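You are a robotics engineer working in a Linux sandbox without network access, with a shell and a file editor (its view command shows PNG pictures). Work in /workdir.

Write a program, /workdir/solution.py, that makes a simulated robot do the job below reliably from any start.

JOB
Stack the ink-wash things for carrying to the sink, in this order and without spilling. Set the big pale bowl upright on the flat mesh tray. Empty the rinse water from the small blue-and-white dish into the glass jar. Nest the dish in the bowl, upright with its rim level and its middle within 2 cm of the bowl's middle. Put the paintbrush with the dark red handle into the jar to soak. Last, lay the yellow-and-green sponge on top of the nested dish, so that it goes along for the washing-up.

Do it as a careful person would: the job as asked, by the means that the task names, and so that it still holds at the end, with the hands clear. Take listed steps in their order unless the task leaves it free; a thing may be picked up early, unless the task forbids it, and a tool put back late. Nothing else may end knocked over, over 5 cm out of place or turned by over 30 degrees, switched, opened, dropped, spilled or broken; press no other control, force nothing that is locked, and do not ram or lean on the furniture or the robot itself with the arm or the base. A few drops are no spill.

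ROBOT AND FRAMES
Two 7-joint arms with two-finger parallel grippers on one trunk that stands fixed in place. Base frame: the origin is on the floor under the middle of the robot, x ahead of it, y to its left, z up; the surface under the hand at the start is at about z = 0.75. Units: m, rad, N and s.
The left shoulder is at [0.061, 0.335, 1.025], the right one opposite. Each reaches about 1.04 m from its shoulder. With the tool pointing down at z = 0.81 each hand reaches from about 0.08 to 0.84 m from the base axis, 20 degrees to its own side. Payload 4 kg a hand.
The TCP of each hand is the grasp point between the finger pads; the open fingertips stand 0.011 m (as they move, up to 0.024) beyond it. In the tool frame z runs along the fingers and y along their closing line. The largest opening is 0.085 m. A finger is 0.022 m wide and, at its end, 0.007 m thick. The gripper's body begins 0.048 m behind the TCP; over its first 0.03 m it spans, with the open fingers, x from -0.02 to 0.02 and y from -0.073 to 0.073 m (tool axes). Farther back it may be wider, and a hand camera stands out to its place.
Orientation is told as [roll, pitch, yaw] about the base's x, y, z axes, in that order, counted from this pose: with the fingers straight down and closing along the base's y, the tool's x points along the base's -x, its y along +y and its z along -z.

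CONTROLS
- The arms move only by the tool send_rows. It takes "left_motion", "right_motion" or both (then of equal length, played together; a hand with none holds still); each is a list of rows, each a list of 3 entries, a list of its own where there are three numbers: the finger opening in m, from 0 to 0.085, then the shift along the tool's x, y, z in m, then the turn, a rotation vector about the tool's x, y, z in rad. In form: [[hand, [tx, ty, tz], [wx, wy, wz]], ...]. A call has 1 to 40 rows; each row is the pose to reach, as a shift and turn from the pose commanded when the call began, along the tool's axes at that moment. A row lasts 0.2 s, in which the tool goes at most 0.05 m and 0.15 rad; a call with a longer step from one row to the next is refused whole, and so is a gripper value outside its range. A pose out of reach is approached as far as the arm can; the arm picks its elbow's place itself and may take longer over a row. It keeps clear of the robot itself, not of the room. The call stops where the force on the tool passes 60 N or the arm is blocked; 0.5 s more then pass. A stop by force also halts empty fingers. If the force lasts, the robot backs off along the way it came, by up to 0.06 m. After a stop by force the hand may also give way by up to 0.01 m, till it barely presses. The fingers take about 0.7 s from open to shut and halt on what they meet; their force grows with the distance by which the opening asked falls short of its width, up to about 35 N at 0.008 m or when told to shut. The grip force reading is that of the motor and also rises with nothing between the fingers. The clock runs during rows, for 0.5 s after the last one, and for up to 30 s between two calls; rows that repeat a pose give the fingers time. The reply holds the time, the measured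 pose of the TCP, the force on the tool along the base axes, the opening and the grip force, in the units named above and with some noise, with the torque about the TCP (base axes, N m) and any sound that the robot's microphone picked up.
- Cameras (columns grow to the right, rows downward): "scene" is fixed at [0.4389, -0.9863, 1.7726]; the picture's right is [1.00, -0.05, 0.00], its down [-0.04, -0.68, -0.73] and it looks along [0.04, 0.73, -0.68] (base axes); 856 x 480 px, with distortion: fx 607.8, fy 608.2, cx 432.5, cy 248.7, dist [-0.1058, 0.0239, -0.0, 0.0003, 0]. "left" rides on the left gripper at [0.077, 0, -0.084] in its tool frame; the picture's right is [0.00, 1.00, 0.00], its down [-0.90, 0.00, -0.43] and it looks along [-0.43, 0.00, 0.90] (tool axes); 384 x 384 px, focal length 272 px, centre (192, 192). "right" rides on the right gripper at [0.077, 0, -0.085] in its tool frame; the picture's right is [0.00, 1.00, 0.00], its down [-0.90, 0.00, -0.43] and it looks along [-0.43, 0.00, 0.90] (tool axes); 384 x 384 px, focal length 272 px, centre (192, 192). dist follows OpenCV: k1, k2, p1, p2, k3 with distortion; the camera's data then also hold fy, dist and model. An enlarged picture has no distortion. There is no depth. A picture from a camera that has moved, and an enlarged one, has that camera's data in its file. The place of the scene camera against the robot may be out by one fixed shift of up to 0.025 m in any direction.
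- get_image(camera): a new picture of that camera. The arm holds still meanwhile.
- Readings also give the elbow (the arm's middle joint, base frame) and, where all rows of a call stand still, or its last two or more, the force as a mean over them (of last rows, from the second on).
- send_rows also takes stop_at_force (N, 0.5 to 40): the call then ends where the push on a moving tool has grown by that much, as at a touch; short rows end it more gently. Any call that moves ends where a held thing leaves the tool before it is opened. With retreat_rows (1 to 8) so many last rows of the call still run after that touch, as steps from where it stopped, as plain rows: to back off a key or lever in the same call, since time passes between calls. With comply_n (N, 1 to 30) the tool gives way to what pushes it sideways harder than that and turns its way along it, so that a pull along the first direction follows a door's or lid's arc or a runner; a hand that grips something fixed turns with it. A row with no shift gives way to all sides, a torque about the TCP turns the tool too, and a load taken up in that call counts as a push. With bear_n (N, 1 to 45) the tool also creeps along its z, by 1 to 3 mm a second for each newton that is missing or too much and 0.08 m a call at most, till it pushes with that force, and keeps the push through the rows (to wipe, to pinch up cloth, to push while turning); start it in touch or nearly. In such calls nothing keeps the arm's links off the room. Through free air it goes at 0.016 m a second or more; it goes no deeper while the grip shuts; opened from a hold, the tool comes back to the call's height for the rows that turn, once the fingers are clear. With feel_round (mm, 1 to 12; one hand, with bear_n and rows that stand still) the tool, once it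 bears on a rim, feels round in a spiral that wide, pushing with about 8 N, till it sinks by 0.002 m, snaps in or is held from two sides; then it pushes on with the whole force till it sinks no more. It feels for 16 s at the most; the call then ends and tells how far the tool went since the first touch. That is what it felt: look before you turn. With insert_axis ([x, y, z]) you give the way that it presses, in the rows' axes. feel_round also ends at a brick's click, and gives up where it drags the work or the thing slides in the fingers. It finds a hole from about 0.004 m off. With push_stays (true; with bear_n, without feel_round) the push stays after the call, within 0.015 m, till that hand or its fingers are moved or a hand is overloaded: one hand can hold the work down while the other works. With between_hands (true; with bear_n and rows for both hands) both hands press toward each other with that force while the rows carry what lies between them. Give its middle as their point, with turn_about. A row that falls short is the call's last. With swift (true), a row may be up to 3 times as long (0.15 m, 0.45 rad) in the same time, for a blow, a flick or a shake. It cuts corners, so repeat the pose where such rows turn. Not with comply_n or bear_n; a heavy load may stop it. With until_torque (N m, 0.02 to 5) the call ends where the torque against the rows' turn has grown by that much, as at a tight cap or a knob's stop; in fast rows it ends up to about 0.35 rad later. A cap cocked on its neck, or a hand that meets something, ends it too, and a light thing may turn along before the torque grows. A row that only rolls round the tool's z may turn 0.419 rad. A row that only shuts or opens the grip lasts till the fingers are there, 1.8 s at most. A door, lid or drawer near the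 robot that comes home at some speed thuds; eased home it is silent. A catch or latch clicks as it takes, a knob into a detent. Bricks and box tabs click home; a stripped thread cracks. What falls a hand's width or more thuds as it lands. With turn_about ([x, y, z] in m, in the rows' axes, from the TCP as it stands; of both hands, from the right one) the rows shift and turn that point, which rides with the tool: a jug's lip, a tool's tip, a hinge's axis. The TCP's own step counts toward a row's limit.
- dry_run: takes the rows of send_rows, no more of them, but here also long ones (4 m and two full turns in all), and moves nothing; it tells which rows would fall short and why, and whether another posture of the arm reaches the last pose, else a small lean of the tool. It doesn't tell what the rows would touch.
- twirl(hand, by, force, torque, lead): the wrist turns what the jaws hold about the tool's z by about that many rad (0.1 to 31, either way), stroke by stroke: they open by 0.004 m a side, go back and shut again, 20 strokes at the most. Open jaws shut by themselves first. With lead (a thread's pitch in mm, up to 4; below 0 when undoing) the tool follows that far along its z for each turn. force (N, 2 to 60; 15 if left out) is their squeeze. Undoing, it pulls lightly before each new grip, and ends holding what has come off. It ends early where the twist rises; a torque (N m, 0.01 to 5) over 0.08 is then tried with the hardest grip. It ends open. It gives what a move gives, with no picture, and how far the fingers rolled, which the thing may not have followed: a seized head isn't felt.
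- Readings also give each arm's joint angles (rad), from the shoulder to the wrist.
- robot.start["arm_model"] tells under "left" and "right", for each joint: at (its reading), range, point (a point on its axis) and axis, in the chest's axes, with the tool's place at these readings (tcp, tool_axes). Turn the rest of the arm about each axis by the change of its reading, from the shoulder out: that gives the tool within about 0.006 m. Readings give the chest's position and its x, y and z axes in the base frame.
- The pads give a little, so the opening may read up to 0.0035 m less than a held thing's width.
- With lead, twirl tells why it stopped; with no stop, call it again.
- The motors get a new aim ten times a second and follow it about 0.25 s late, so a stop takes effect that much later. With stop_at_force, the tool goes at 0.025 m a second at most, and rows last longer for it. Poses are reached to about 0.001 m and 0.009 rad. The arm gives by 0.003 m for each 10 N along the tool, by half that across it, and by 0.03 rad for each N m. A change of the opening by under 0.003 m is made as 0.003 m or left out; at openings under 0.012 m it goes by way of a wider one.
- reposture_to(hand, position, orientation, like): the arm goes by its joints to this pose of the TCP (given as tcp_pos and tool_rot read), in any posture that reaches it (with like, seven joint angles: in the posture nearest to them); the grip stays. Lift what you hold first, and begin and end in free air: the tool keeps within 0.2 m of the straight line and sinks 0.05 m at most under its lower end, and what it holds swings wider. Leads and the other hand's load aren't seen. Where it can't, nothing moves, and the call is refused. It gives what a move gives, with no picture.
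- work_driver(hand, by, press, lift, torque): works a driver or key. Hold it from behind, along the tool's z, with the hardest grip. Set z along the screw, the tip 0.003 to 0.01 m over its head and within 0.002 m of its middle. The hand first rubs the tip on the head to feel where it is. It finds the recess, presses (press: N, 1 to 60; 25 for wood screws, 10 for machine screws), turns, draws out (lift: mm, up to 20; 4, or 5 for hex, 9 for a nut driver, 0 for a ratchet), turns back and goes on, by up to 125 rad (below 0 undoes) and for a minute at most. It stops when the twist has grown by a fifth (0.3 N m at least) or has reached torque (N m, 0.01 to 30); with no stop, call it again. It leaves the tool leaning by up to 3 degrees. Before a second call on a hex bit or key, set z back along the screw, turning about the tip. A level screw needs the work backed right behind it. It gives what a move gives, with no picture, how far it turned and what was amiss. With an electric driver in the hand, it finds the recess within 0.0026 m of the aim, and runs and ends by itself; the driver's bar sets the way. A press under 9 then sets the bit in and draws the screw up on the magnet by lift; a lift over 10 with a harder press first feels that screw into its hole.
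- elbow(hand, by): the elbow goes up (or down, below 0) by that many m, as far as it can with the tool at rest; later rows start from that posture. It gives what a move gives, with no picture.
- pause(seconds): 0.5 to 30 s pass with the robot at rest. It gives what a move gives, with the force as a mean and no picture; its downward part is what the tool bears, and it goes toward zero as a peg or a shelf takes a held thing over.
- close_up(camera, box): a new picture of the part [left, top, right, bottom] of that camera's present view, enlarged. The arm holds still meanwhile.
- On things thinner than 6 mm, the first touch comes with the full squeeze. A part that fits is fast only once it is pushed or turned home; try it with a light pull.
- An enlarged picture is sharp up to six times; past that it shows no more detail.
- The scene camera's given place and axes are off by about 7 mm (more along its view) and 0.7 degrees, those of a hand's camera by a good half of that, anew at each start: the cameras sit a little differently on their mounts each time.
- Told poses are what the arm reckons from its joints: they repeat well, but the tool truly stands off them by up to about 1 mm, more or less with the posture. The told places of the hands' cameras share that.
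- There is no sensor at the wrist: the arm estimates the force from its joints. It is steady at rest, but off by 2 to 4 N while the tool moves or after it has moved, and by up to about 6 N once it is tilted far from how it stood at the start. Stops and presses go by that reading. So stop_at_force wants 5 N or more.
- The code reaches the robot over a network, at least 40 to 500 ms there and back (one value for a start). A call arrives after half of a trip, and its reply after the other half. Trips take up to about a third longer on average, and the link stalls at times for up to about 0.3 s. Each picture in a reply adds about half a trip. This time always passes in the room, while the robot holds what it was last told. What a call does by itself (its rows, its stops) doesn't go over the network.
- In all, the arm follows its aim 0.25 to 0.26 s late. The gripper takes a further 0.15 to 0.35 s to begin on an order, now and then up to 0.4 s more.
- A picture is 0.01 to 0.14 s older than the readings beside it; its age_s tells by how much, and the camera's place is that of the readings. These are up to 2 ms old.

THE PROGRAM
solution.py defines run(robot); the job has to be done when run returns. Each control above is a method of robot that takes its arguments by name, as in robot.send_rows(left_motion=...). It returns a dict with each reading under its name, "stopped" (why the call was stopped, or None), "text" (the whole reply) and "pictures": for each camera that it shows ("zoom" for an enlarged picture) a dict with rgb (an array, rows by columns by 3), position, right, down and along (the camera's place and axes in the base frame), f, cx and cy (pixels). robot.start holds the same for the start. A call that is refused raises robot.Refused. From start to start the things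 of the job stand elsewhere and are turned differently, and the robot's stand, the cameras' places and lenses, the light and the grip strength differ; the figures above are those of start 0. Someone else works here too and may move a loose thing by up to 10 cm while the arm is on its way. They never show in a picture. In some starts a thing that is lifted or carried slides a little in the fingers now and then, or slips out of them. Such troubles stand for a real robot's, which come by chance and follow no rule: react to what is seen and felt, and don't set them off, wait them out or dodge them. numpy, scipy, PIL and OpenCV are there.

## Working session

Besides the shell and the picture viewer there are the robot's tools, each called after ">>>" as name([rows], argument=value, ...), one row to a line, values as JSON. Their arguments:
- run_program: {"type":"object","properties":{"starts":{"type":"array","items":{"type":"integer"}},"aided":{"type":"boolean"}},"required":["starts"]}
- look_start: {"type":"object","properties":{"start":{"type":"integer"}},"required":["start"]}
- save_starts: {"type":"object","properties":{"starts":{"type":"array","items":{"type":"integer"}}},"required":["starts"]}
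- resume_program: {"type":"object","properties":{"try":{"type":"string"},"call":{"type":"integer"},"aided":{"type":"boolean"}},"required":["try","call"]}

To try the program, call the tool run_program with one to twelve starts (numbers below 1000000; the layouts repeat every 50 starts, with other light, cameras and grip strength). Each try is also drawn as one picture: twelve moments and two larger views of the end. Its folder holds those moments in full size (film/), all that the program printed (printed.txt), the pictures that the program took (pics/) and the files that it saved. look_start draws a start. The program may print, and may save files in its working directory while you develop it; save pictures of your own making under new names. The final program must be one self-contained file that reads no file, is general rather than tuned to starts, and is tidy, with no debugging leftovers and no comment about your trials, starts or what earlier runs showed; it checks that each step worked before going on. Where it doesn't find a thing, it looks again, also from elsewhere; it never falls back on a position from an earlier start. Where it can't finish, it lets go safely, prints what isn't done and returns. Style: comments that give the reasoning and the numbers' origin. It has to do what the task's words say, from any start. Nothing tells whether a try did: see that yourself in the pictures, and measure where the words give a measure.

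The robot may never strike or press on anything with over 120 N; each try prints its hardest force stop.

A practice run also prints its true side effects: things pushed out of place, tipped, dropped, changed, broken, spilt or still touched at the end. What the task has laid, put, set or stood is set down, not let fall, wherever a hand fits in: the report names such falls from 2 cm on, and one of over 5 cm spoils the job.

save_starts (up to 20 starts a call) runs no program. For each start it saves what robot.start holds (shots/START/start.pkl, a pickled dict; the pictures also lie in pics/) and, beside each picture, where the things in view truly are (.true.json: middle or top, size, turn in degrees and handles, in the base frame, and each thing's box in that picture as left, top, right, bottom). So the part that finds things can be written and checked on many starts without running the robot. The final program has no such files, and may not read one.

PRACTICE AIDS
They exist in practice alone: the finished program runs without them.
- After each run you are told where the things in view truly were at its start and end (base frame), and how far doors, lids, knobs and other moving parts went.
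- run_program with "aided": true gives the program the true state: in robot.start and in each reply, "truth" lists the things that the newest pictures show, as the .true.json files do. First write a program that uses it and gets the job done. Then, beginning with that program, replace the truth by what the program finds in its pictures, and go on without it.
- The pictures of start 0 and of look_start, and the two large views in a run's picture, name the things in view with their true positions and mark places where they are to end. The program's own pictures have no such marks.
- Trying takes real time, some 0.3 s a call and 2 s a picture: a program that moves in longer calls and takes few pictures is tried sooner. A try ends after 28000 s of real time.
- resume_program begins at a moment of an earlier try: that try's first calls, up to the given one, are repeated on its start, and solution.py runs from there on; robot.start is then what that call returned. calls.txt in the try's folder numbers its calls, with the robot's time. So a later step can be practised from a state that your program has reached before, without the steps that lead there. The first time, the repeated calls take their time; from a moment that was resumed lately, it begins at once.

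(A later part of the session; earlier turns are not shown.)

>>> run_program(starts=[1,2,3,4,5,6,7,8,9,10,11,12], aided=true)

```text
start 1: the program ran to its end; ended at 31 s after 26 calls; force stops 0; side effects: none; picture: runs/005_start1/film.png
truly, at the start (base frame, m): water bowl middle [0.36, 0.243, 0.775], turned 83.0 degrees; mesh tray middle [0.387, 0.526, 0.758], turned 176.0 degrees; ink dish middle [0.491, -0.133, 0.763], turned -159.0 degrees; water jar middle [0.357, -0.257, 0.797], turned 175.0 degrees; water bowl top [0.36, 0.243, 0.754], turned 83.0 degrees; wash brush middle [0.7, -0.163, 0.754], turned 6.0 degrees; sponge middle [0.63, -0.257, 0.766]
truly, at the end (base frame, m): water bowl middle [0.36, 0.243, 0.775], turned 83.0 degrees; mesh tray middle [0.387, 0.526, 0.758], turned 176.0 degrees; ink dish middle [0.491, -0.133, 0.763], turned -159.0 degrees; water jar middle [0.357, -0.257, 0.797], turned 175.0 degrees; water bowl top [0.36, 0.243, 0.754], turned 83.0 degrees; wash brush middle [0.7, -0.163, 0.754], turned 6.0 degrees; sponge middle [0.63, -0.257, 0.766]; wash card middle [0.615, -0.07, 0.751], turned -88.0 degrees; mixing tile middle [0.728, -0.065, 0.753], turned -93.0 degrees; rubber stamp middle [0.74, -0.51, 0.839], turned -84.0 degrees; ruler middle [0.808, 0.01, 0.751], turned -91.0 degrees; list card middle [0.605, 0.085, 0.751], turned -95.0 degrees; flower page middle [0.682, 0.373, 0.764], turned to -0.0 degrees (shut 0.0, open 184.0); sketchbook middle [0.676, 0.372, 0.761], turned -124.0 degrees; swatch card middle [0.725, 0.105, 0.751], turned -86.0 degrees; ink bottle cap middle [1.01, -0.2, 0.805], turned -112.0 degrees
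truly, parts that move: flower page turns from 0 (shut) to 184 (open) degrees: -0 at the start, -0 to -0 on the way, -0 at the end; sketchbook cover turns from 0 (shut) to 90 (open) degrees: -0 at the start, -0 to -0 on the way, -0 at the end
left [0.5   0.304 1.091] [0.   0.44 1.57] err [ 0.0003  0.0006 -0.0002] 0.005 J [-0.06  0.35  0.26  1.39 -0.51  1.57  1.93] F [-0.5, 0.4, -2.0] op 0.0853 0.0 t 3.5
left [0.59  0.215 1.041] [0.   0.44 2.67] err [-0.0003  0.      0.0005] 0.004 J [ 0.55  0.31  0.56  1.65 -0.45  0.87  0.66] F [-0.1, -0.5, -1.3] op 0.0853 0.0 t 5.8
left [0.472 0.37  1.109] [0.   0.1  3.14] err [-0.0001 -0.0009  0.0003] 0.005 J [ 0.5   0.18  0.76  1.5  -0.15  1.4   0.26] F [0.4, 0.5, -2.2] op 0.0853 0.0 t 7.7
right [ 0.55  -0.284  1.091] [ 0.    0.44 -1.57] err [ 0.0005 -0.0002  0.0003] 0.004 J [ 0.04  0.46  0.38  1.23 -0.59  1.62  1.89] F [-1.1, 1.0, 0.4] op 0.0853 0.1 t 11.2
right [ 0.626 -0.22   1.091] [ 0.    0.44 -3.14] err [0.0002 0.0002 0.0006] 0.005 J [ 0.79  0.39  0.82  1.42 -0.29  1.01  0.03] F [0.4, 0.1, -2.7] op 0.0853 0.1 t 14.2
right [ 0.455 -0.199  1.109] [ 0.    0.1  -3.46] err [-0.0003  0.0002 -0.0004] 0.003 J [ 1.08  0.23  0.93  1.48 -0.14  1.43 -0.47] F [0.7, 0.1, -0.8] op 0.0853 0.0 t 15.9
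left [0.358 0.494 0.897] [0.   0.3  3.64] err [-0.0004 -0.0001 -0.0005] 0.007 J [ 0.23  0.16  0.85  2.37 -0.41  0.4   0.45] F [2.2, -0.3, -1.9] op 0.0853 0.1 t 17.9
left [0.301 0.261 0.927] [0.   0.3  2.86] err [ 0.0009 -0.0006 -0.0006] 0.008 J [ 0.71 -0.18  0.35  2.5   0.18  0.51 -0.22] F [-0.2, -0.1, -0.6] op 0.0853 0.1 t 20.1
left [0.4  0.45 1.05] [0.   0.3  2.86] err [ 0.0008  0.001  -0.0004] 0.006 J [ 0.83 -0.13  1.25  1.93 -0.08  1.03  0.75] F [0.5, -2.7, -0.8] op 0.0853 0.1 t 22.3
right [ 0.334 -0.284  0.941] [ 0.    0.44 -2.09] err [-0.0003 -0.      0.0003] 0.0 J [ 1.44 -0.52  1.33  2.4   0.25  0.63  0.8 ] F [-0.5, 1.2, -0.9] op 0.0853 0.0 t 25.3
right [ 0.476 -0.178  0.881] [ 0.    0.44 -1.94] err [-0.     -0.0014  0.0001] 0.005 J [ 2.42 -0.7   2.02  2.06  0.55  0.52  0.55] F [0.3, 1.3, 0.1] op 0.0853 0.0 t 27.7
right [ 0.676 -0.181  0.891] [ 0.    0.44 -2.69] err [-0.0001  0.0005 -0.0007] 0.007 J [ 2.9  -0.73  2.51  1.58  0.56  0.55 -0.14] F [1.1, 0.8, -2.6] op 0.0853 0.1 t 29.6
right [ 0.609 -0.27   0.871] [ 0.    0.44 -3.03] err [ 0.0002 -0.0009  0.0015] 0.007 J [ 2.92 -0.55  2.76  1.91  0.6   0.31 -0.48] F [-0.1, -0.7, -1.1] op 0.0853 0.0 t 31.0

start 2: the program ran to its end; ended at 50 s after 26 calls; force stops 0; side effects: none; picture: runs/005_start2/film.png
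truly, at the start (base frame, m): water bowl middle [0.302, 0.047, 0.775], turned 25.0 degrees; mesh tray middle [0.281, 0.392, 0.758], turned -62.0 degrees; ink dish middle [0.28, -0.145, 0.763], turned 57.0 degrees; water jar middle [0.338, -0.383, 0.797], turned -102.0 degrees; water bowl top [0.302, 0.047, 0.754], turned 25.0 degrees; wash brush middle [0.773, -0.355, 0.754], turned 119.0 degrees; sponge middle [0.459, -0.335, 0.766]; list card middle [0.555, -0.015, 0.751], turned -95.0 degrees
truly, at the end (base frame, m): water bowl middle [0.302, 0.047, 0.775], turned 25.0 degrees; mesh tray middle [0.281, 0.392, 0.758], turned -62.0 degrees; ink dish middle [0.28, -0.145, 0.763], turned 57.0 degrees; water jar middle [0.338, -0.383, 0.797], turned -102.0 degrees; water bowl top [0.302, 0.047, 0.754], turned 25.0 degrees; wash brush middle [0.773, -0.355, 0.754], turned 119.0 degrees; sponge middle [0.459, -0.335, 0.766]; wash card middle [0.565, -0.17, 0.751], turned -88.0 degrees; mixing tile middle [0.678, -0.165, 0.753], turned -93.0 degrees; list card middle [0.555, -0.015, 0.751], turned -95.0 degrees; rubber stamp middle [0.69, -0.61, 0.839], turned -84.0 degrees; flower page middle [0.632, 0.273, 0.764], turned to -0.0 degrees (shut 0.0, open 184.0); sketchbook middle [0.626, 0.272, 0.761], turned -124.0 degrees; case of medium leads middle [0.662, 0.571, 0.753], turned -54.0 degrees; sketchbook cover middle [0.63, 0.269, 0.751], turned to -0.0 degrees (shut 0.0, open 90.0); highlighter button middle [0.698, 0.523, 0.757], slid to -0.0 (shut 0.0, open 0.012)
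truly, parts that move: flower page turns from 0 (shut) to 184 (open) degrees: -0 at the start, -0 to -0 on the way, -0 at the end; sketchbook cover turns from 0 (shut) to 90 (open) degrees: -0 at the start, -0 to -0 on the way, -0 at the end; highlighter button slides from 0 (shut) to 12 (open) mm: -0 at the start, -0 to -0 on the way, -0 at the end; pencil button slides from 0 (shut) to 2 (open) mm: -0 at the start, -0 to -0 on the way, -0 at the end
left [0.5   0.304 1.091] [0.   0.44 1.57] err [0.0005 0.0001 0.0007] 0.006 J [-0.22  0.34  0.04  1.39 -0.44  1.53  1.87] F [-0.7, -0.4, 1.2] op 0.0853 0.1 t 3.4
left [0.59  0.215 1.041] [0.   0.44 2.67] err [-0.0007  0.001  -0.0021] 0.009 J [ 0.39  0.3   0.34  1.64 -0.34  0.84  0.57] F [0.5, 0.6, 0.7] op 0.0853 0.1 t 6.5
left [0.472 0.37  1.109] [0.   0.1  3.14] err [ 0.0008 -0.0006  0.0001] 0.006 J [ 0.31  0.17  0.52  1.49 -0.11  1.4   0.21] F [-1.0, 1.6, -0.5] op 0.0853 0.1 t 9.2
right [ 0.55  -0.284  1.091] [ 0.    0.44 -1.57] err [ 0.0007 -0.0001 -0.0007] 0.003 J [ 0.07  0.47  0.41  1.22 -0.6   1.63  1.9 ] F [0.5, -1.8, -0.5] op 0.0853 0.1 t 17.1
right [ 0.626 -0.22   1.091] [ 0.    0.44 -3.14] err [-0.0001 -0.0009  0.0014] 0.007 J [ 0.83  0.41  0.9   1.43 -0.34  1.01  0.06] F [1.1, -1.8, -1.4] op 0.0853 0.1 t 20.0
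right [ 0.455 -0.199  1.109] [ 0.    0.1  -3.46] err [-0.001   0.      0.0004] 0.006 J [ 1.13  0.24  1.01  1.48 -0.17  1.43 -0.44] F [0.1, -0.7, -1.0] op 0.0853 0.1 t 21.8
   TEXT ['left hand out of reach, approached as far as the arm can: row 6 (row 6: joint 4 at its end (1 is at the shoulder); short by 0.01 m and 0.017 rad)']
left [0.223 0.368 0.897] [0.   0.3  3.37] err [0.0429 0.0005 0.0371] 0.053 J [ 0.13 -0.3   0.22  2.53  0.15  0.65 -0.21] F [0.4, 0.6, -0.4] op 0.0853 0.0 t 24.2
left [0.263 0.091 0.927] [0.   0.3  2.28] err [-0.0004  0.0001  0.    ] 0.005 J [-1.04 -0.6  -1.28  2.33 -0.96  0.96  1.18] F [-0.1, -0.4, 0.5] op 0.0853 0.0 t 30.6
left [0.4  0.45 1.05] [0.   0.3  2.28] err [-0.001  -0.0005  0.0001] 0.004 J [-1.31  0.16 -0.82  1.78 -0.19  1.2   1.43] F [0.2, 0.8, 1.3] op 0.0853 0.1 t 34.3
right [ 0.313 -0.399  0.941] [ 0.    0.44 -2.51] err [-0.0008 -0.     -0.0007] 0.007 J [ 1.13 -0.85  1.14  2.43  0.69  0.84  0.23] F [0.6, -1.2, -1.3] op 0.0853 0.0 t 36.7
right [ 0.267 -0.172  0.881] [ 0.    0.44 -1.6 ] err [ 0.001  -0.0001  0.0008] 0.009 J [-0.12  0.16 -0.28  2.5  -0.79  0.55  2.09] F [0.5, -1.6, 1.0] op 0.0853 0.1 t 44.0
right [ 0.75  -0.361  0.891] [ 0.    0.44 -2.98] err [-0.0002 -0.002  -0.0006] 0.005 J [ 0.11  0.78  0.4   1.35 -0.64  0.71  0.7 ] F [1.0, -0.7, -1.1] op 0.0853 0.1 t 47.1
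right [ 0.43  -0.344  0.871] [ 0.    0.44 -3.18] err [-0.0007  0.0006  0.0007] 0.001 J [ 0.02  0.24  0.07  2.45 -0.86  0.03  0.86] F [1.5, 0.0, -1.1] op 0.0853 0.1 t 49.4

start 3: the program ran to its end; ended at 34 s after 26 calls; force stops 0; side effects: none; picture: runs/005_start3/film.png
truly, at the start (base frame, m): water bowl middle [0.402, 0.02, 0.775], turned 92.0 degrees; mesh tray middle [0.447, 0.432, 0.758], turned -113.0 degrees; ink dish middle [0.361, -0.143, 0.763], turned -96.0 degrees; water jar middle [0.462, -0.311, 0.797], turned 26.0 degrees; water bowl top [0.402, 0.02, 0.754], turned 92.0 degrees; wash brush middle [0.524, -0.132, 0.754], turned -99.0 degrees; sponge middle [0.822, -0.323, 0.766]
truly, at the end (base frame, m): water bowl middle [0.402, 0.02, 0.775], turned 92.0 degrees; mesh tray middle [0.447, 0.432, 0.758], turned -113.0 degrees; ink dish middle [0.361, -0.143, 0.763], turned -96.0 degrees; water jar middle [0.462, -0.311, 0.797], turned 26.0 degrees; water bowl top [0.402, 0.02, 0.754], turned 92.0 degrees; wash brush middle [0.524, -0.132, 0.754], turned -99.0 degrees; sponge middle [0.822, -0.323, 0.766]; mixing tile middle [0.778, -0.115, 0.753], turned -93.0 degrees; rubber stamp middle [0.79, -0.56, 0.839], turned -84.0 degrees; wash card middle [0.665, -0.12, 0.751], turned -88.0 degrees; ink bottle cap middle [1.06, -0.25, 0.805], turned -112.0 degrees; bottle of black ink middle [1.06, -0.25, 0.779], turned -112.0 degrees; ruler middle [0.858, -0.04, 0.751], turned -91.0 degrees; ink bottle cap middle [1.075, -0.175, 0.805], turned -100.0 degrees; bottle of brown ink middle [1.075, -0.175, 0.779], turned -100.0 degrees; ink bottle cap middle [1.065, -0.1, 0.805], turned -82.0 degrees
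truly, parts that move: flower page turns from 0 (shut) to 184 (open) degrees: -0 at the start, -0 to -0 on the way, -0 at the end; sketchbook cover turns from 0 (shut) to 90 (open) degrees: -0 at the start, -0 to -0 on the way, -0 at the end
left [0.5   0.304 1.091] [0.   0.44 1.57] err [-0.0002  0.      0.0001] 0.003 J [ 0.08  0.36  0.47  1.4  -0.56  1.6   1.98] F [-1.0, 1.8, 1.7] op 0.0851 0.0 t 3.5
left [0.59  0.215 1.041] [0.   0.44 2.67] err [0.0005 0.0001 0.0016] 0.005 J [ 0.63  0.32  0.68  1.64 -0.51  0.89  0.71] F [1.3, -1.7, 1.8] op 0.0851 0.0 t 5.8
left [0.472 0.37  1.109] [0.   0.1  3.14] err [-0.0009  0.0002 -0.0008] 0.007 J [ 0.63  0.2   0.93  1.51 -0.2   1.41  0.3 ] F [-0.5, -0.7, 2.9] op 0.0851 0.1 t 7.6
right [ 0.55  -0.284  1.091] [ 0.    0.44 -1.57] err [-0.0004 -0.0005  0.0003] 0.004 J [ 2.38 -0.62  2.1   1.24  0.09  1.48  1.4 ] F [0.3, -0.1, 0.2] op 0.0851 0.0 t 11.3
right [ 0.626 -0.22   1.091] [ 0.    0.44 -3.14] err [ 0.0008  0.0009 -0.0006] 0.007 J [ 3.02 -0.35  2.68  1.42  0.33  0.99 -0.42] F [0.1, 1.1, -0.9] op 0.0851 0.0 t 14.2
right [ 0.455 -0.199  1.109] [ 0.    0.1  -3.46] err [-0.0007 -0.0015  0.0008] 0.01 J [ 2.71 -0.26  2.16  1.48  0.3   1.45 -0.87] F [0.1, 0.8, -0.2] op 0.0851 0.1 t 15.9
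left [0.407 0.418 0.897] [0.   0.3  3.39] err [ 0.0004 -0.0004  0.0004] 0.004 J [ 0.45  0.2   0.83  2.32 -0.46  0.42  0.5 ] F [-1.8, -0.6, 1.3] op 0.0851 0.0 t 17.7
left [0.379 0.061 0.927] [0.   0.3  2.44] err [ 0.0001  0.001  -0.0009] 0.003 J [ 1.1   0.23  0.5   2.1  -0.26  0.55  0.27] F [1.0, -0.7, -0.3] op 0.0851 0.2 t 20.8
left [0.4  0.45 1.05] [0.   0.3  2.44] err [-0.0005 -0.0014  0.0006] 0.002 J [ 0.48  0.08  1.16  1.86 -0.39  1.22  1.5 ] F [-0.6, 0.6, 1.5] op 0.0851 0.1 t 24.4
right [ 0.452 -0.326  0.941] [ 0.    0.44 -2.27] err [-0.0002  0.0004 -0.0009] 0.006 J [ 1.81 -0.53  1.79  2.13  0.27  0.62  0.76] F [-0.7, 0.9, 1.0] op 0.0851 0.2 t 27.2
right [ 0.36  -0.176  0.881] [ 0.    0.44 -1.79] err [ 0.0004 -0.0003 -0.0005] 0.003 J [ 2.26 -0.56  1.89  2.36  0.38  0.39  0.74] F [-1.1, -0.4, -0.5] op 0.0851 0.1 t 29.4
right [ 0.506 -0.163  0.891] [ 0.    0.44 -2.57] err [-0.0011  0.      0.0006] 0.003 J [ 2.94 -0.41  2.61  2.11  0.3   0.26  0.04] F [-0.1, -0.3, -0.4] op 0.0851 0.1 t 32.0
right [ 0.786 -0.324  0.871] [ 0.    0.44 -3.13] err [ 0.0004 -0.0004 -0.0009] 0.009 J [ 2.81 -0.94  2.52  1.22  0.73  0.74 -0.42] F [-1.7, 0.4, -0.4] op 0.0851 0.1 t 34.1

start 4: the program crashed; ended at 23 s after 15 calls; force stops 0; side effects: none; picture: runs/005_start4/film.png
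truly, at the start (base frame, m): water bowl middle [0.355, 0.032, 0.775], turned 101.0 degrees; mesh tray middle [0.299, 0.281, 0.758], turned 31.0 degrees; ink dish middle [0.298, -0.348, 0.763], turned -13.0 degrees; water jar middle [0.575, -0.252, 0.797], turned -53.0 degrees; water bowl top [0.355, 0.032, 0.754], turned 101.0 degrees; wash brush middle [0.484, -0.279, 0.754], turned -101.0 degrees; sponge middle [0.813, -0.263, 0.766]; list card middle [0.555, 0.035, 0.751], turned -95.0 degrees; swatch card middle [0.675, 0.055, 0.751], turned -86.0 degrees; wash card middle [0.565, -0.12, 0.751], turned -88.0 degrees; mixing tile middle [0.678, -0.115, 0.753], turned -93.0 degrees; ruler middle [0.758, -0.04, 0.751], turned -91.0 degrees; pen cap middle [0.728, 0.238, 0.757], turned 24.0 degrees
truly, at the end (base frame, m): water bowl middle [0.355, 0.032, 0.775], turned 101.0 degrees; mesh tray middle [0.299, 0.281, 0.758], turned 31.0 degrees; ink dish middle [0.298, -0.348, 0.763], turned -13.0 degrees; water jar middle [0.575, -0.252, 0.797], turned -53.0 degrees; water bowl top [0.355, 0.032, 0.754], turned 101.0 degrees; wash brush middle [0.484, -0.279, 0.754], turned -101.0 degrees; sponge middle [0.813, -0.263, 0.766]; wash card middle [0.565, -0.12, 0.751], turned -88.0 degrees; sketchbook middle [0.625, 0.322, 0.761], turned -124.0 degrees; flower page middle [0.632, 0.323, 0.764], turned to -0.0 degrees (shut 0.0, open 184.0); sketchbook cover middle [0.63, 0.319, 0.751], turned to -0.0 degrees (shut 0.0, open 90.0); list card middle [0.555, 0.035, 0.751], turned -95.0 degrees; mixing tile middle [0.678, -0.115, 0.753], turned -93.0 degrees
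truly, parts that move: flower page turns from 0 (shut) to 184 (open) degrees: -0 at the start, -0 to -0 on the way, -0 at the end; sketchbook cover turns from 0 (shut) to 90 (open) degrees: -0 at the start, -0 to -0 on the way, -0 at the end
.3   0.37  1.64 -0.36  0.85  0.58] F [0.6, 0.4, -0.1] op 0.0851 0.1 t 5.9
left [0.472 0.37  1.109] [0.   0.1  3.14] err [ 0.0001  0.0007 -0.0005] 0.01 J [ 0.34  0.17  0.56  1.5  -0.12  1.4   0.22] F [1.2, -1.8, 0.7] op 0.0851 0.0 t 7.7
right [ 0.55  -0.284  1.091] [ 0.    0.44 -1.57] err [0.0002 0.0002 0.0001] 0.007 J [-0.45  0.5  -0.48  1.2  -0.22  1.5   1.61] F [-0.2, -0.5, -0.1] op 0.0851 0.1 t 15.6
right [ 0.626 -0.22   1.091] [ 0.    0.44 -3.14] err [-0.0005 -0.001   0.0003] 0.008 J [ 0.52  0.34  0.4   1.41 -0.06  0.99 -0.15] F [-0.6, -1.5, -0.1] op 0.0851 0.0 t 18.4
right [ 0.455 -0.199  1.109] [ 0.    0.1  -3.46] err [ 0.0005  0.0003 -0.0003] 0.013 J [ 0.69  0.18  0.4   1.48 -0.01  1.41 -0.6 ] F [1.3, -1.6, -0.1] op 0.0851 0.0 t 20.1
   TEXT ['left hand out of reach, approached as far as the arm can: row 7 (row 7: joint 4 at its end (1 is at the shoulder); short by 0.043 m and 0.035 rad)']
left [0.253 0.301 0.897] [0.  0.3 3. ] err [0.0304 0.0094 0.0289] 0.039 J [ 0.26 -0.22  0.16  2.53  0.06  0.56 -0.02] F [0.4, 0.0, 1.1] op 0.0851 0.1 t 22.7
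Traceback (most recent call last):
  File "solution.py", line 71, in run
    try: job(b,T)
         ~~~^^^^^
  File "solution.py", line 87, in job
    close('left','mesh tray',1.0,dy=0.0,pitch=0.3); close('left','water bowl',1.03,pitch=0.3)
                                                    ~~~~~^^^^^^^^^^^^^^^^^^^^^^^^^^^^^^^^^^^^
  File "solution.py", line 86, in close
    view(h,c,pitch,midyaw(h,c)+dy,n)
    ~~~~^^^^^^^^^^^^^^^^^^^^^^^^^^^^
  File "solution.py", line 77, in view
    b.move(h,p,a,step=0.048,turn=0.145); b.shot(h,tag=tag)
    ~~~~~~^^^^^^^^^^^^^^^^^^^^^^^^^^^^^
  File "solution.py", line 45, in move
    return s.path(h,[(p0+(p-p0)*k,a0+(a-a0)*k) for k in u],grip,**kw)
           ~~~~~~^^^^^^^^^^^^^^^^^^^^^^^^^^^^^^^^^^^^^^^^^^^^^^^^^^^^
  File "solution.py", line 30, in path
    rep=s.upd(s.r.send_rows(**{h+'_motion':s.rows(h,poses[i:i+40],grip)},**kw))
              ~~~~~~~~~~~~~^^^^^^^^^^^^^^^^^^^^^^^^^^^^^^^^^^^^^^^^^^^^^^^^^^^
Refused: row 1 steps farther than a row can; nothing moved

start 5: the program ran to its end; ended at 35 s after 26 calls; force stops 0; side effects: none; picture: runs/005_start5/film.png
truly, at the start (base frame, m): water bowl middle [0.386, 0.042, 0.775], turned -119.0 degrees; mesh tray middle [0.314, 0.412, 0.758], turned -151.0 degrees; ink dish middle [0.316, -0.122, 0.763], turned -1.0 degrees; water jar middle [0.356, -0.239, 0.797], turned -55.0 degrees; water bowl top [0.386, 0.042, 0.754], turned -119.0 degrees; wash brush middle [0.458, -0.203, 0.754], turned -73.0 degrees; sponge middle [0.653, -0.257, 0.766]; list card middle [0.555, 0.035, 0.751], turned -95.0 degrees; swatch card middle [0.675, 0.055, 0.751], turned -86.0 degrees; wash card middle [0.565, -0.12, 0.751], turned -88.0 degrees; flower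 page middle [0.632, 0.323, 0.764], turned to -0.0 degrees (shut 0.0, open 184.0); sketchbook middle [0.626, 0.322, 0.761], turned -124.0 degrees
truly, at the end (base frame, m): water bowl middle [0.386, 0.042, 0.775], turned -119.0 degrees; mesh tray middle [0.314, 0.412, 0.758], turned -151.0 degrees; ink dish middle [0.316, -0.122, 0.763], turned -1.0 degrees; water jar middle [0.356, -0.239, 0.797], turned -55.0 degrees; water bowl top [0.386, 0.042, 0.754], turned -119.0 degrees; wash brush middle [0.458, -0.203, 0.754], turned -73.0 degrees; sponge middle [0.653, -0.257, 0.766]; wash card middle [0.565, -0.12, 0.751], turned -88.0 degrees; mixing tile middle [0.678, -0.115, 0.753], turned -93.0 degrees; ruler middle [0.758, -0.04, 0.751], turned -91.0 degrees; rubber stamp middle [0.69, -0.56, 0.839], turned -84.0 degrees; list card middle [0.555, 0.035, 0.751], turned -95.0 degrees; swatch card middle [0.675, 0.055, 0.751], turned -86.0 degrees; ink bottle cap middle [0.975, -0.175, 0.805], turned -100.0 degrees; flower page middle [0.632, 0.323, 0.764], turned to -0.0 degrees (shut 0.0, open 184.0); sketchbook middle [0.626, 0.322, 0.761], turned -124.0 degrees
truly, parts that move: flower page turns from 0 (shut) to 184 (open) degrees: -0 at the start, -0 to -0 on the way, -0 at the end; sketchbook cover turns from 0 (shut) to 90 (open) degrees: -0 at the start, -0 to -0 on the way, -0 at the end; highlighter button slides from 0 (shut) to 12 (open) mm: -0 at the start, -0 to -0 on the way, -0 at the end
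left [0.5   0.304 1.091] [0.   0.44 1.57] err [-0.0004  0.0009  0.0001] 0.002 J [-0.26  0.34 -0.03  1.39 -0.42  1.52  1.85] F [1.1, -1.5, 0.7] op 0.0851 0.0 t 3.4
left [0.59  0.215 1.041] [0.   0.44 2.67] err [ 0.0004 -0.0009 -0.0006] 0.005 J [ 0.35  0.3   0.3   1.63 -0.33  0.84  0.55] F [-0.4, 0.6, -0.2] op 0.0851 0.0 t 6.0
left [0.472 0.37  1.109] [0.   0.1  3.14] err [-0.0014  0.0009 -0.    ] 0.008 J [ 0.28  0.16  0.48  1.5  -0.1   1.4   0.2 ] F [0.9, -1.7, -0.4] op 0.0851 0.0 t 8.1
right [ 0.55  -0.284  1.091] [ 0.    0.44 -1.57] err [-0.0004 -0.0002 -0.0002] 0.007 J [ 0.23  0.51  0.72  1.23 -0.72  1.71  1.99] F [1.1, 0.5, 1.4] op 0.0851 0.1 t 11.9
right [ 0.626 -0.22   1.091] [ 0.    0.44 -3.14] err [0.0003 0.0002 0.0006] 0.011 J [ 1.    0.52  1.25  1.44 -0.6   1.09  0.26] F [0.2, 1.8, -0.7] op 0.0851 0.2 t 15.0
right [ 0.455 -0.199  1.109] [ 0.    0.1  -3.46] err [0.0005 0.     0.0005] 0.004 J [ 1.34  0.44  1.5   1.48 -0.42  1.52 -0.18] F [0.1, -0.7, 0.0] op 0.0851 0.1 t 16.9
   TEXT ['left hand out of reach, approached as far as the arm can: row 7 (row 7: joint 4 at its end (1 is at the shoulder); short by 0.035 m and 0.035 rad)']
left [0.263 0.391 0.897] [0.   0.3  3.44] err [ 0.0249 -0.0017  0.0247] 0.038 J [ 0.12 -0.2   0.3   2.53  0.16  0.53 -0.2 ] F [2.1, -0.5, -0.5] op 0.0851 0.0 t 19.5
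left [0.358 0.085 0.927] [0.   0.3  2.45] err [-0.0008 -0.0004 -0.0005] 0.004 J [ 0.28  0.19 -0.46  2.16  0.19  0.51 -0.19] F [-0.5, -0.4, 0.7] op 0.0851 0.1 t 22.1
left [0.4  0.45 1.05] [0.   0.3  2.45] err [-0.0002  0.0001  0.0018] 0.005 J [-0.49  0.05  0.11  1.84 -0.32  1.18  1.4 ] F [2.0, -0.5, 2.2] op 0.0851 0.1 t 25.2
right [ 0.327 -0.262  0.941] [ 0.    0.44 -2.  ] err [0.0006 0.0003 0.0002] 0.01 J [ 2.29  0.03  2.65  2.4  -0.63  0.84  1.94] F [1.6, 0.3, 0.3] op 0.0851 0.1 t 28.6
right [ 0.302 -0.152  0.881] [ 0.    0.44 -1.63] err [-0.0006  0.     -0.    ] 0.004 J [ 2.63 -0.26  2.41  2.45 -0.6   0.46  1.85] F [-0.7, -0.8, 0.0] op 0.0851 0.0 t 30.1
right [ 0.434 -0.226  0.891] [ 0.    0.44 -2.65] err [0.     0.0001 0.0002] 0.005 J [ 2.93 -0.22  2.82  2.36 -0.53  0.19  0.9 ] F [0.7, -0.7, -0.5] op 0.0851 0.1 t 32.5
right [ 0.605 -0.264  0.871] [ 0.    0.44 -3.02] err [-0.0001 -0.0004 -0.0013] 0.005 J [ 3.05 -0.54  2.94  1.91  0.27  0.28 -0.19] F [-0.8, 1.7, 0.1] op 0.0851 0.1 t 34.7

start 6: the program ran to its end; ended at 43 s after 26 calls; force stops 0; side effects: none; picture: runs/005_start6/film.png
truly, at the start (base frame, m): water bowl middle [0.408, 0.007, 0.775], turned 27.0 degrees; mesh tray middle [0.516, 0.211, 0.758], turned -105.0 degrees; ink dish middle [0.497, -0.226, 0.763], turned -3.0 degrees; water jar middle [0.42, -0.391, 0.797], turned 178.0 degrees; water bowl top [0.408, 0.007, 0.754], turned 27.0 degrees; wash brush middle [0.674, -0.364, 0.754], turned -75.0 degrees; sponge middle [0.777, -0.37, 0.766]
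truly, at the end (base frame, m): water bowl middle [0.408, 0.007, 0.775], turned 27.0 degrees; mesh tray middle [0.516, 0.211, 0.758], turned -105.0 degrees; ink dish middle [0.497, -0.226, 0.763], turned -3.0 degrees; water jar middle [0.42, -0.391, 0.797], turned 178.0 degrees; water bowl top [0.408, 0.007, 0.754], turned 27.0 degrees; wash brush middle [0.674, -0.364, 0.754], turned -75.0 degrees; sponge middle [0.777, -0.37, 0.766]; rubber stamp middle [0.79, -0.61, 0.839], turned -84.0 degrees; mixing tile middle [0.778, -0.165, 0.753], turned -93.0 degrees; wash card middle [0.665, -0.17, 0.751], turned -88.0 degrees; ruler middle [0.858, -0.09, 0.751], turned -91.0 degrees; ink bottle cap middle [1.06, -0.3, 0.805], turned -112.0 degrees; bottle of black ink middle [1.06, -0.3, 0.779], turned -112.0 degrees; ink pad middle [0.814, -0.75, 0.807], turned -90.0 degrees; ink bottle cap middle [1.075, -0.225, 0.805], turned -100.0 degrees; bottle of brown ink middle [1.075, -0.225, 0.779], turned -100.0 degrees
truly, parts that move: flower page turns from 0 (shut) to 184 (open) degrees: -0 at the start, -0 to -0 on the way, -0 at the end; sketchbook cover turns from 0 (shut) to 90 (open) degrees: -0 at the start, -0 to -0 on the way, -0 at the end
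left [0.5   0.304 1.091] [0.   0.44 1.57] err [-0.0003  0.0008 -0.    ] 0.008 J [ 0.04  0.35  0.41  1.4  -0.56  1.59  1.97] F [2.6, -0.1, 2.5] op 0.0853 0.1 t 3.6
left [0.59  0.215 1.041] [0.   0.44 2.67] err [ 0.0003 -0.0013  0.0002] 0.011 J [ 0.6   0.32  0.63  1.65 -0.48  0.87  0.69] F [0.0, 0.5, 3.5] op 0.0853 0.1 t 6.7
left [0.472 0.37  1.109] [0.   0.1  3.14] err [-0.0004  0.0013  0.0004] 0.005 J [ 0.55  0.2   0.83  1.5  -0.17  1.42  0.28] F [1.2, -0.9, 1.5] op 0.0853 0.1 t 9.3
right [ 0.55  -0.284  1.091] [ 0.    0.44 -1.57] err [ 0.0005  0.0002 -0.0008] 0.003 J [-0.76  0.98 -1.71  1.19  0.67  1.64  0.94] F [0.0, -1.2, 0.2] op 0.0853 0.0 t 17.9
right [ 0.626 -0.22   1.091] [ 0.    0.44 -3.14] err [-0.0001 -0.0008  0.0013] 0.004 J [-0.4   0.54 -1.1   1.38  0.77  1.17 -0.74] F [1.8, -2.3, 0.5] op 0.0853 0.1 t 21.7
right [ 0.455 -0.199  1.109] [ 0.    0.1  -3.46] err [-0.0006  0.0002  0.0006] 0.007 J [-0.41  0.36 -1.13  1.43  0.42  1.5  -1.02] F [1.6, -1.8, -0.1] op 0.0853 0.1 t 24.0
left [0.467 0.218 0.897] [0.   0.3  2.87] err [-0.0002 -0.0001 -0.0002] 0.002 J [ 0.72  0.32  0.57  2.14 -0.43  0.47  0.43] F [-0.7, -0.1, 1.6] op 0.0853 0.0 t 26.7
left [0.362 0.03  0.927] [0.   0.3  2.36] err [-0.0012 -0.0002  0.0004] 0.005 J [ 1.18  0.25  0.48  2.08 -0.24  0.55  0.25] F [0.4, -0.2, 2.0] op 0.0853 0.0 t 29.2
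left [0.4  0.45 1.05] [0.   0.3  2.36] err [ 0.0008  0.0018 -0.0015] 0.007 J [ 0.44  0.13  1.18  1.84 -0.44  1.27  1.65] F [1.8, 0.3, 1.2] op 0.0853 0.1 t 33.0
right [ 0.384 -0.419  0.941] [ 0.    0.44 -2.54] err [-0.0007 -0.0008 -0.001 ] 0.005 J [-1.7   0.83 -1.73  2.21  0.78  0.82  0.2 ] F [1.0, -1.4, 2.3] op 0.0853 0.1 t 35.7
right [ 0.477 -0.266  0.881] [ 0.    0.44 -2.13] err [ 0.0006  0.0012 -0.0008] 0.009 J [-0.97  0.91 -1.39  2.07  0.96  0.71  0.13] F [0.8, -1.5, 1.2] op 0.0853 0.0 t 37.9
right [ 0.65  -0.361  0.891] [ 0.    0.44 -2.98] err [-0.0004 -0.0023  0.0015] 0.012 J [-0.7   0.79 -0.96  1.71  0.99  0.64 -0.54] F [1.3, -1.6, 1.4] op 0.0853 0.1 t 40.5
right [ 0.729 -0.382  0.871] [ 0.    0.44 -3.22] err [-0.0005  0.0006 -0.0005] 0.01 J [-0.5   0.91 -0.82  1.42  1.    0.75 -0.69] F [1.5, -1.8, -0.4] op 0.0853 0.2 t 42.2

start 7: the program ran to its end; ended at 35 s after 26 calls; force stops 0; side effects: none; picture: runs/005_start7/film.png
truly, at the start (base frame, m): water bowl middle [0.472, 0.124, 0.775], turned -80.0 degrees; mesh tray middle [0.505, 0.441, 0.758], turned -175.0 degrees; ink dish middle [0.464, -0.177, 0.763], turned 150.0 degrees; water jar middle [0.54, -0.335, 0.797], turned 63.0 degrees; water bowl top [0.472, 0.124, 0.754], turned -80.0 degrees; wash brush middle [0.899, -0.145, 0.754], turned -89.0 degrees; sponge middle [0.746, -0.323, 0.766]
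truly, at the end (base frame, m): water bowl middle [0.472, 0.124, 0.775], turned -80.0 degrees; mesh tray middle [0.505, 0.441, 0.758], turned -175.0 degrees; ink dish middle [0.464, -0.177, 0.763], turned 150.0 degrees; water jar middle [0.54, -0.335, 0.797], turned 63.0 degrees; water bowl top [0.472, 0.124, 0.754], turned -80.0 degrees; wash brush middle [0.899, -0.145, 0.754], turned -89.0 degrees; sponge middle [0.746, -0.323, 0.766]; wash card middle [0.665, -0.12, 0.751], turned -88.0 degrees; mixing tile middle [0.778, -0.115, 0.753], turned -93.0 degrees; rubber stamp middle [0.79, -0.56, 0.839], turned -84.0 degrees; ruler middle [0.858, -0.04, 0.751], turned -91.0 degrees; ink bottle cap middle [1.06, -0.25, 0.805], turned -112.0 degrees; list card middle [0.655, 0.035, 0.751], turned -95.0 degrees; bottle of black ink middle [1.06, -0.25, 0.779], turned -112.0 degrees; swatch card middle [0.775, 0.055, 0.751], turned -86.0 degrees; ink pad middle [0.814, -0.7, 0.807], turned -90.0 degrees
truly, parts that move: flower page turns from 0 (shut) to 184 (open) degrees: -0 at the start, -0 to -0 on the way, -0 at the end; sketchbook cover turns from 0 (shut) to 90 (open) degrees: -0 at the start, -0 to -0 on the way, -0 at the end
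left [0.5   0.304 1.091] [0.   0.44 1.57] err [0.0004 0.     0.0004] 0.007 J [-0.15  0.34  0.14  1.39 -0.47  1.54  1.89] F [-1.8, -1.5, -3.0] op 0.0852 0.1 t 3.4
left [0.59  0.215 1.041] [0.   0.44 2.67] err [-0.0004 -0.0002 -0.0009] 0.005 J [ 0.45  0.3   0.44  1.64 -0.39  0.86  0.61] F [-2.1, -2.0, -2.0] op 0.0852 0.1 t 5.7
left [0.472 0.37  1.109] [0.   0.1  3.14] err [-0.0011 -0.0005  0.0007] 0.008 J [ 0.4   0.17  0.62  1.5  -0.12  1.4   0.23] F [-2.9, -3.5, 0.2] op 0.0852 0.1 t 7.6
right [ 0.55  -0.284  1.091] [ 0.    0.44 -1.57] err [-0.0003  0.0001  0.0005] 0.005 J [ 2.33 -0.69  1.92  1.24  0.21  1.49  1.29] F [-0.8, -1.5, 0.3] op 0.0852 0.1 t 11.3
right [ 0.626 -0.22   1.091] [ 0.    0.44 -3.14] err [ 0.0001  0.0001 -0.0009] 0.005 J [ 2.94 -0.37  2.56  1.43  0.4   1.   -0.46] F [-1.2, -0.7, 0.8] op 0.0852 0.0 t 14.3
right [ 0.455 -0.199  1.109] [ 0.    0.1  -3.46] err [-0.0004 -0.0013  0.0016] 0.004 J [ 2.72 -0.26  2.17  1.48  0.29  1.45 -0.86] F [1.3, 1.6, 0.0] op 0.0852 0.0 t 16.0
left [0.466 0.441 0.897] [0.   0.3  3.41] err [-0.0003  0.0006 -0.0003] 0.004 J [ 0.2   0.32  0.59  2.14 -0.44  0.48  0.44] F [-4.0, -2.1, -0.6] op 0.0852 0.1 t 17.7
left [0.418 0.143 0.927] [0.   0.3  2.66] err [ 0.0002 -0.0008 -0.0013] 0.009 J [ 0.84  0.21  0.41  2.13 -0.17  0.53  0.17] F [-2.6, -1.5, -0.5] op 0.0852 0.1 t 20.0
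left [0.4  0.45 1.05] [0.   0.3  2.66] err [ 0.0001  0.0009 -0.0012] 0.01 J [ 0.23  0.01  0.82  1.9  -0.3   1.12  1.19] F [-3.0, -1.1, -2.0] op 0.0852 0.0 t 22.6
right [ 0.529 -0.371  0.941] [ 0.    0.44 -2.38] err [-0.0001  0.0004 -0.001 ] 0.004 J [ 1.97 -0.65  1.94  1.91  0.39  0.7   0.65] F [-0.4, 2.2, 1.9] op 0.0852 0.1 t 25.4
right [ 0.442 -0.203  0.881] [ 0.    0.44 -1.96] err [-0.0007 -0.0005  0.0008] 0.004 J [ 2.29 -0.64  1.98  2.19  0.5   0.46  0.6 ] F [0.8, -3.4, 0.2] op 0.0852 0.1 t 27.4
right [ 0.872 -0.166  0.891] [ 0.    0.44 -2.73] err [ 0.0008  0.0018 -0.0002] 0.007 J [ 3.07 -1.36  1.66  0.49  1.39  1.28 -0.01] F [-1.2, 0.3, -0.2] op 0.0852 0.2 t 33.0
right [ 0.703 -0.318  0.871] [ 0.    0.44 -3.12] err [-0.0009 -0.0005 -0.0001] 0.006 J [ 2.48 -1.14  1.78  1.61  1.5   1.09 -0.95] F [0.0, 0.4, -0.1] op 0.0852 0.1 t 34.9

start 8: the program ran to its end; ended at 35 s after 26 calls; force stops 0; side effects: none; picture: runs/005_start8/film.png
truly, at the start (base frame, m): water bowl middle [0.422, 0.046, 0.775], turned -98.0 degrees; mesh tray middle [0.396, 0.456, 0.758], turned -83.0 degrees; ink dish middle [0.45, -0.134, 0.763], turned 82.0 degrees; water jar middle [0.432, -0.371, 0.797], turned -38.0 degrees; water bowl top [0.422, 0.046, 0.754], turned -98.0 degrees; wash brush middle [0.587, -0.053, 0.754], turned -87.0 degrees; sponge middle [0.578, -0.352, 0.766]; list card middle [0.655, -0.015, 0.751], turned -95.0 degrees
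truly, at the end (base frame, m): water bowl middle [0.422, 0.046, 0.775], turned -98.0 degrees; mesh tray middle [0.396, 0.456, 0.758], turned -83.0 degrees; ink dish middle [0.45, -0.134, 0.763], turned 82.0 degrees; water jar middle [0.432, -0.371, 0.797], turned -38.0 degrees; water bowl top [0.422, 0.046, 0.754], turned -98.0 degrees; wash brush middle [0.587, -0.053, 0.754], turned -87.0 degrees; sponge middle [0.578, -0.352, 0.766]; wash card middle [0.665, -0.17, 0.751], turned -88.0 degrees; mixing tile middle [0.778, -0.165, 0.753], turned -93.0 degrees; list card middle [0.655, -0.015, 0.751], turned -95.0 degrees; ruler middle [0.858, -0.09, 0.751], turned -91.0 degrees
truly, parts that move: flower page turns from 0 (shut) to 184 (open) degrees: -0 at the start, -0 to -0 on the way, -0 at the end; sketchbook cover turns from 0 (shut) to 90 (open) degrees: -0 at the start, -0 to -0 on the way, -0 at the end
left [0.5   0.304 1.091] [0.   0.44 1.57] err [-0.0001  0.0009  0.0006] 0.005 J [-0.2   0.34  0.06  1.39 -0.45  1.53  1.87] F [-1.2, -1.3, -0.8] op 0.0853 0.0 t 3.4
left [0.59  0.215 1.041] [0.   0.44 2.67] err [-0.0003 -0.0013 -0.0006] 0.004 J [ 0.39  0.29  0.35  1.64 -0.35  0.84  0.57] F [-2.6, 0.8, 0.1] op 0.0853 0.0 t 5.8
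left [0.472 0.37  1.109] [0.   0.1  3.14] err [0.0003 0.001  0.0003] 0.008 J [ 0.32  0.17  0.53  1.49 -0.11  1.4   0.22] F [0.2, -0.5, 0.0] op 0.0853 0.0 t 7.6
right [ 0.55  -0.284  1.091] [ 0.    0.44 -1.57] err [ 0.0003  0.0004 -0.0005] 0.007 J [-0.68  0.64 -1.    1.19  0.09  1.48  1.36] F [-3.8, -0.2, -0.8] op 0.0853 0.0 t 11.1
right [ 0.626 -0.22   1.091] [ 0.    0.44 -3.14] err [ 0.0001 -0.0007  0.001 ] 0.01 J [ 0.16  0.33 -0.12  1.4   0.19  0.98 -0.34] F [-0.1, -1.1, -0.1] op 0.0853 0.0 t 13.9
right [ 0.455 -0.199  1.109] [ 0.    0.1  -3.46] err [-0.0006 -0.0003 -0.    ] 0.004 J [ 0.27  0.19 -0.12  1.45  0.09  1.43 -0.7 ] F [-0.6, 0.6, -0.2] op 0.0853 0.1 t 15.6
left [0.35  0.439 0.897] [0.  0.3 3.5] err [-0.001  -0.      0.0004] 0.005 J [ 0.19  0.06  0.59  2.44 -0.12  0.35  0.15] F [0.9, 0.6, -0.2] op 0.0853 0.0 t 17.5
left [0.381 0.074 0.927] [0.   0.3  2.47] err [0.0021 0.0018 0.0001] 0.005 J [ 0.75  0.21  0.11  2.11 -0.06  0.52  0.07] F [0.2, -0.8, -0.1] op 0.0853 0.1 t 20.6
left [0.4  0.45 1.05] [0.   0.3  2.47] err [-0.0001 -0.0005  0.0008] 0.005 J [ 0.02  0.04  0.64  1.85 -0.34  1.19  1.4 ] F [-0.7, -1.9, -0.6] op 0.0853 0.1 t 23.4
right [ 0.406 -0.406  0.941] [ 0.    0.44 -2.49] err [ 0.     -0.0002  0.0006] 0.007 J [-0.55  0.14  0.04  2.2  -0.64  0.74  1.7 ] F [-0.3, -0.6, -0.3] op 0.0853 0.0 t 26.7
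right [ 0.437 -0.153  0.881] [ 0.    0.44 -1.84] err [-0.0003 -0.0006 -0.0006] 0.007 J [-0.07  0.41 -0.27  2.11 -0.6   0.52  1.63] F [-2.7, -1.5, -0.5] op 0.0853 0.1 t 29.3
right [ 0.564 -0.065  0.891] [ 0.    0.44 -2.45] err [-0.001   0.0006  0.0002] 0.007 J [ 0.52  0.53  0.15  1.81 -0.51  0.43  0.72] F [-1.0, -1.5, 0.3] op 0.0853 0.1 t 31.7
right [ 0.533 -0.356  0.871] [ 0.    0.44 -3.2 ] err [0.0007 0.0007 0.0008] 0.003 J [ 0.16  0.41  0.28  2.15 -0.67  0.19  0.65] F [-0.1, 0.0, 0.1] op 0.0853 0.0 t 34.5

start 9: the program ran to its end; ended at 48 s after 26 calls; force stops 0; side effects: none; picture: runs/005_start9/film.png
truly, at the start (base frame, m): water bowl middle [0.306, 0.039, 0.775], turned -93.0 degrees; mesh tray middle [0.362, 0.21, 0.758], turned -157.0 degrees; ink dish middle [0.424, -0.163, 0.763], turned 131.0 degrees; water jar middle [0.339, -0.331, 0.797], turned -117.0 degrees; water bowl top [0.306, 0.039, 0.754], turned -93.0 degrees; wash brush middle [0.611, -0.341, 0.754], turned 168.0 degrees; sponge middle [0.817, -0.361, 0.766]
truly, at the end (base frame, m): water bowl middle [0.306, 0.039, 0.775], turned -93.0 degrees; mesh tray middle [0.362, 0.21, 0.758], turned -157.0 degrees; ink dish middle [0.424, -0.163, 0.763], turned 131.0 degrees; water jar middle [0.339, -0.331, 0.797], turned -117.0 degrees; water bowl top [0.306, 0.039, 0.754], turned -93.0 degrees; wash brush middle [0.611, -0.341, 0.754], turned 168.0 degrees; sponge middle [0.817, -0.361, 0.766]; ink bottle cap middle [0.96, -0.3, 0.805], turned -112.0 degrees; bottle of black ink middle [0.96, -0.3, 0.779], turned -112.0 degrees; ink bottle cap middle [0.975, -0.225, 0.805], turned -100.0 degrees; bottle of brown ink middle [0.975, -0.225, 0.779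], turned -100.0 degrees; mixing tile middle [0.678, -0.165, 0.753], turned -93.0 degrees; rubber stamp middle [0.69, -0.61, 0.839], turned -84.0 degrees; ink bottle cap middle [0.965, -0.15, 0.805], turned -82.0 degrees; bottle of blue ink middle [0.965, -0.15, 0.779], turned -82.0 degrees; ruler middle [0.758, -0.09, 0.751], turned -91.0 degrees
truly, parts that move: flower page turns from 0 (shut) to 184 (open) degrees: -0 at the start, -0 to -0 on the way, -0 at the end; sketchbook cover turns from 0 (shut) to 90 (open) degrees: -0 at the start, -0 to -0 on the way, -0 at the end; highlighter button slides from 0 (shut) to 12 (open) mm: -0 at the start, -0 to -0 on the way, -0 at the end; pencil button slides from 0 (shut) to 2 (open) mm: -0 at the start, -0 to -0 on the way, -0 at the end
left [0.5   0.304 1.091] [0.   0.44 1.57] err [-0.0003  0.0003 -0.0001] 0.006 J [ 0.1   0.36  0.51  1.4  -0.58  1.61  2.  ] F [-1.0, 1.9, 0.1] op 0.0852 0.1 t 3.6
left [0.59  0.215 1.041] [0.   0.44 2.67] err [ 0.0004 -0.0009  0.0001] 0.002 J [ 0.64  0.33  0.69  1.64 -0.51  0.89  0.71] F [-2.8, 2.3, 1.7] op 0.0852 0.0 t 6.7
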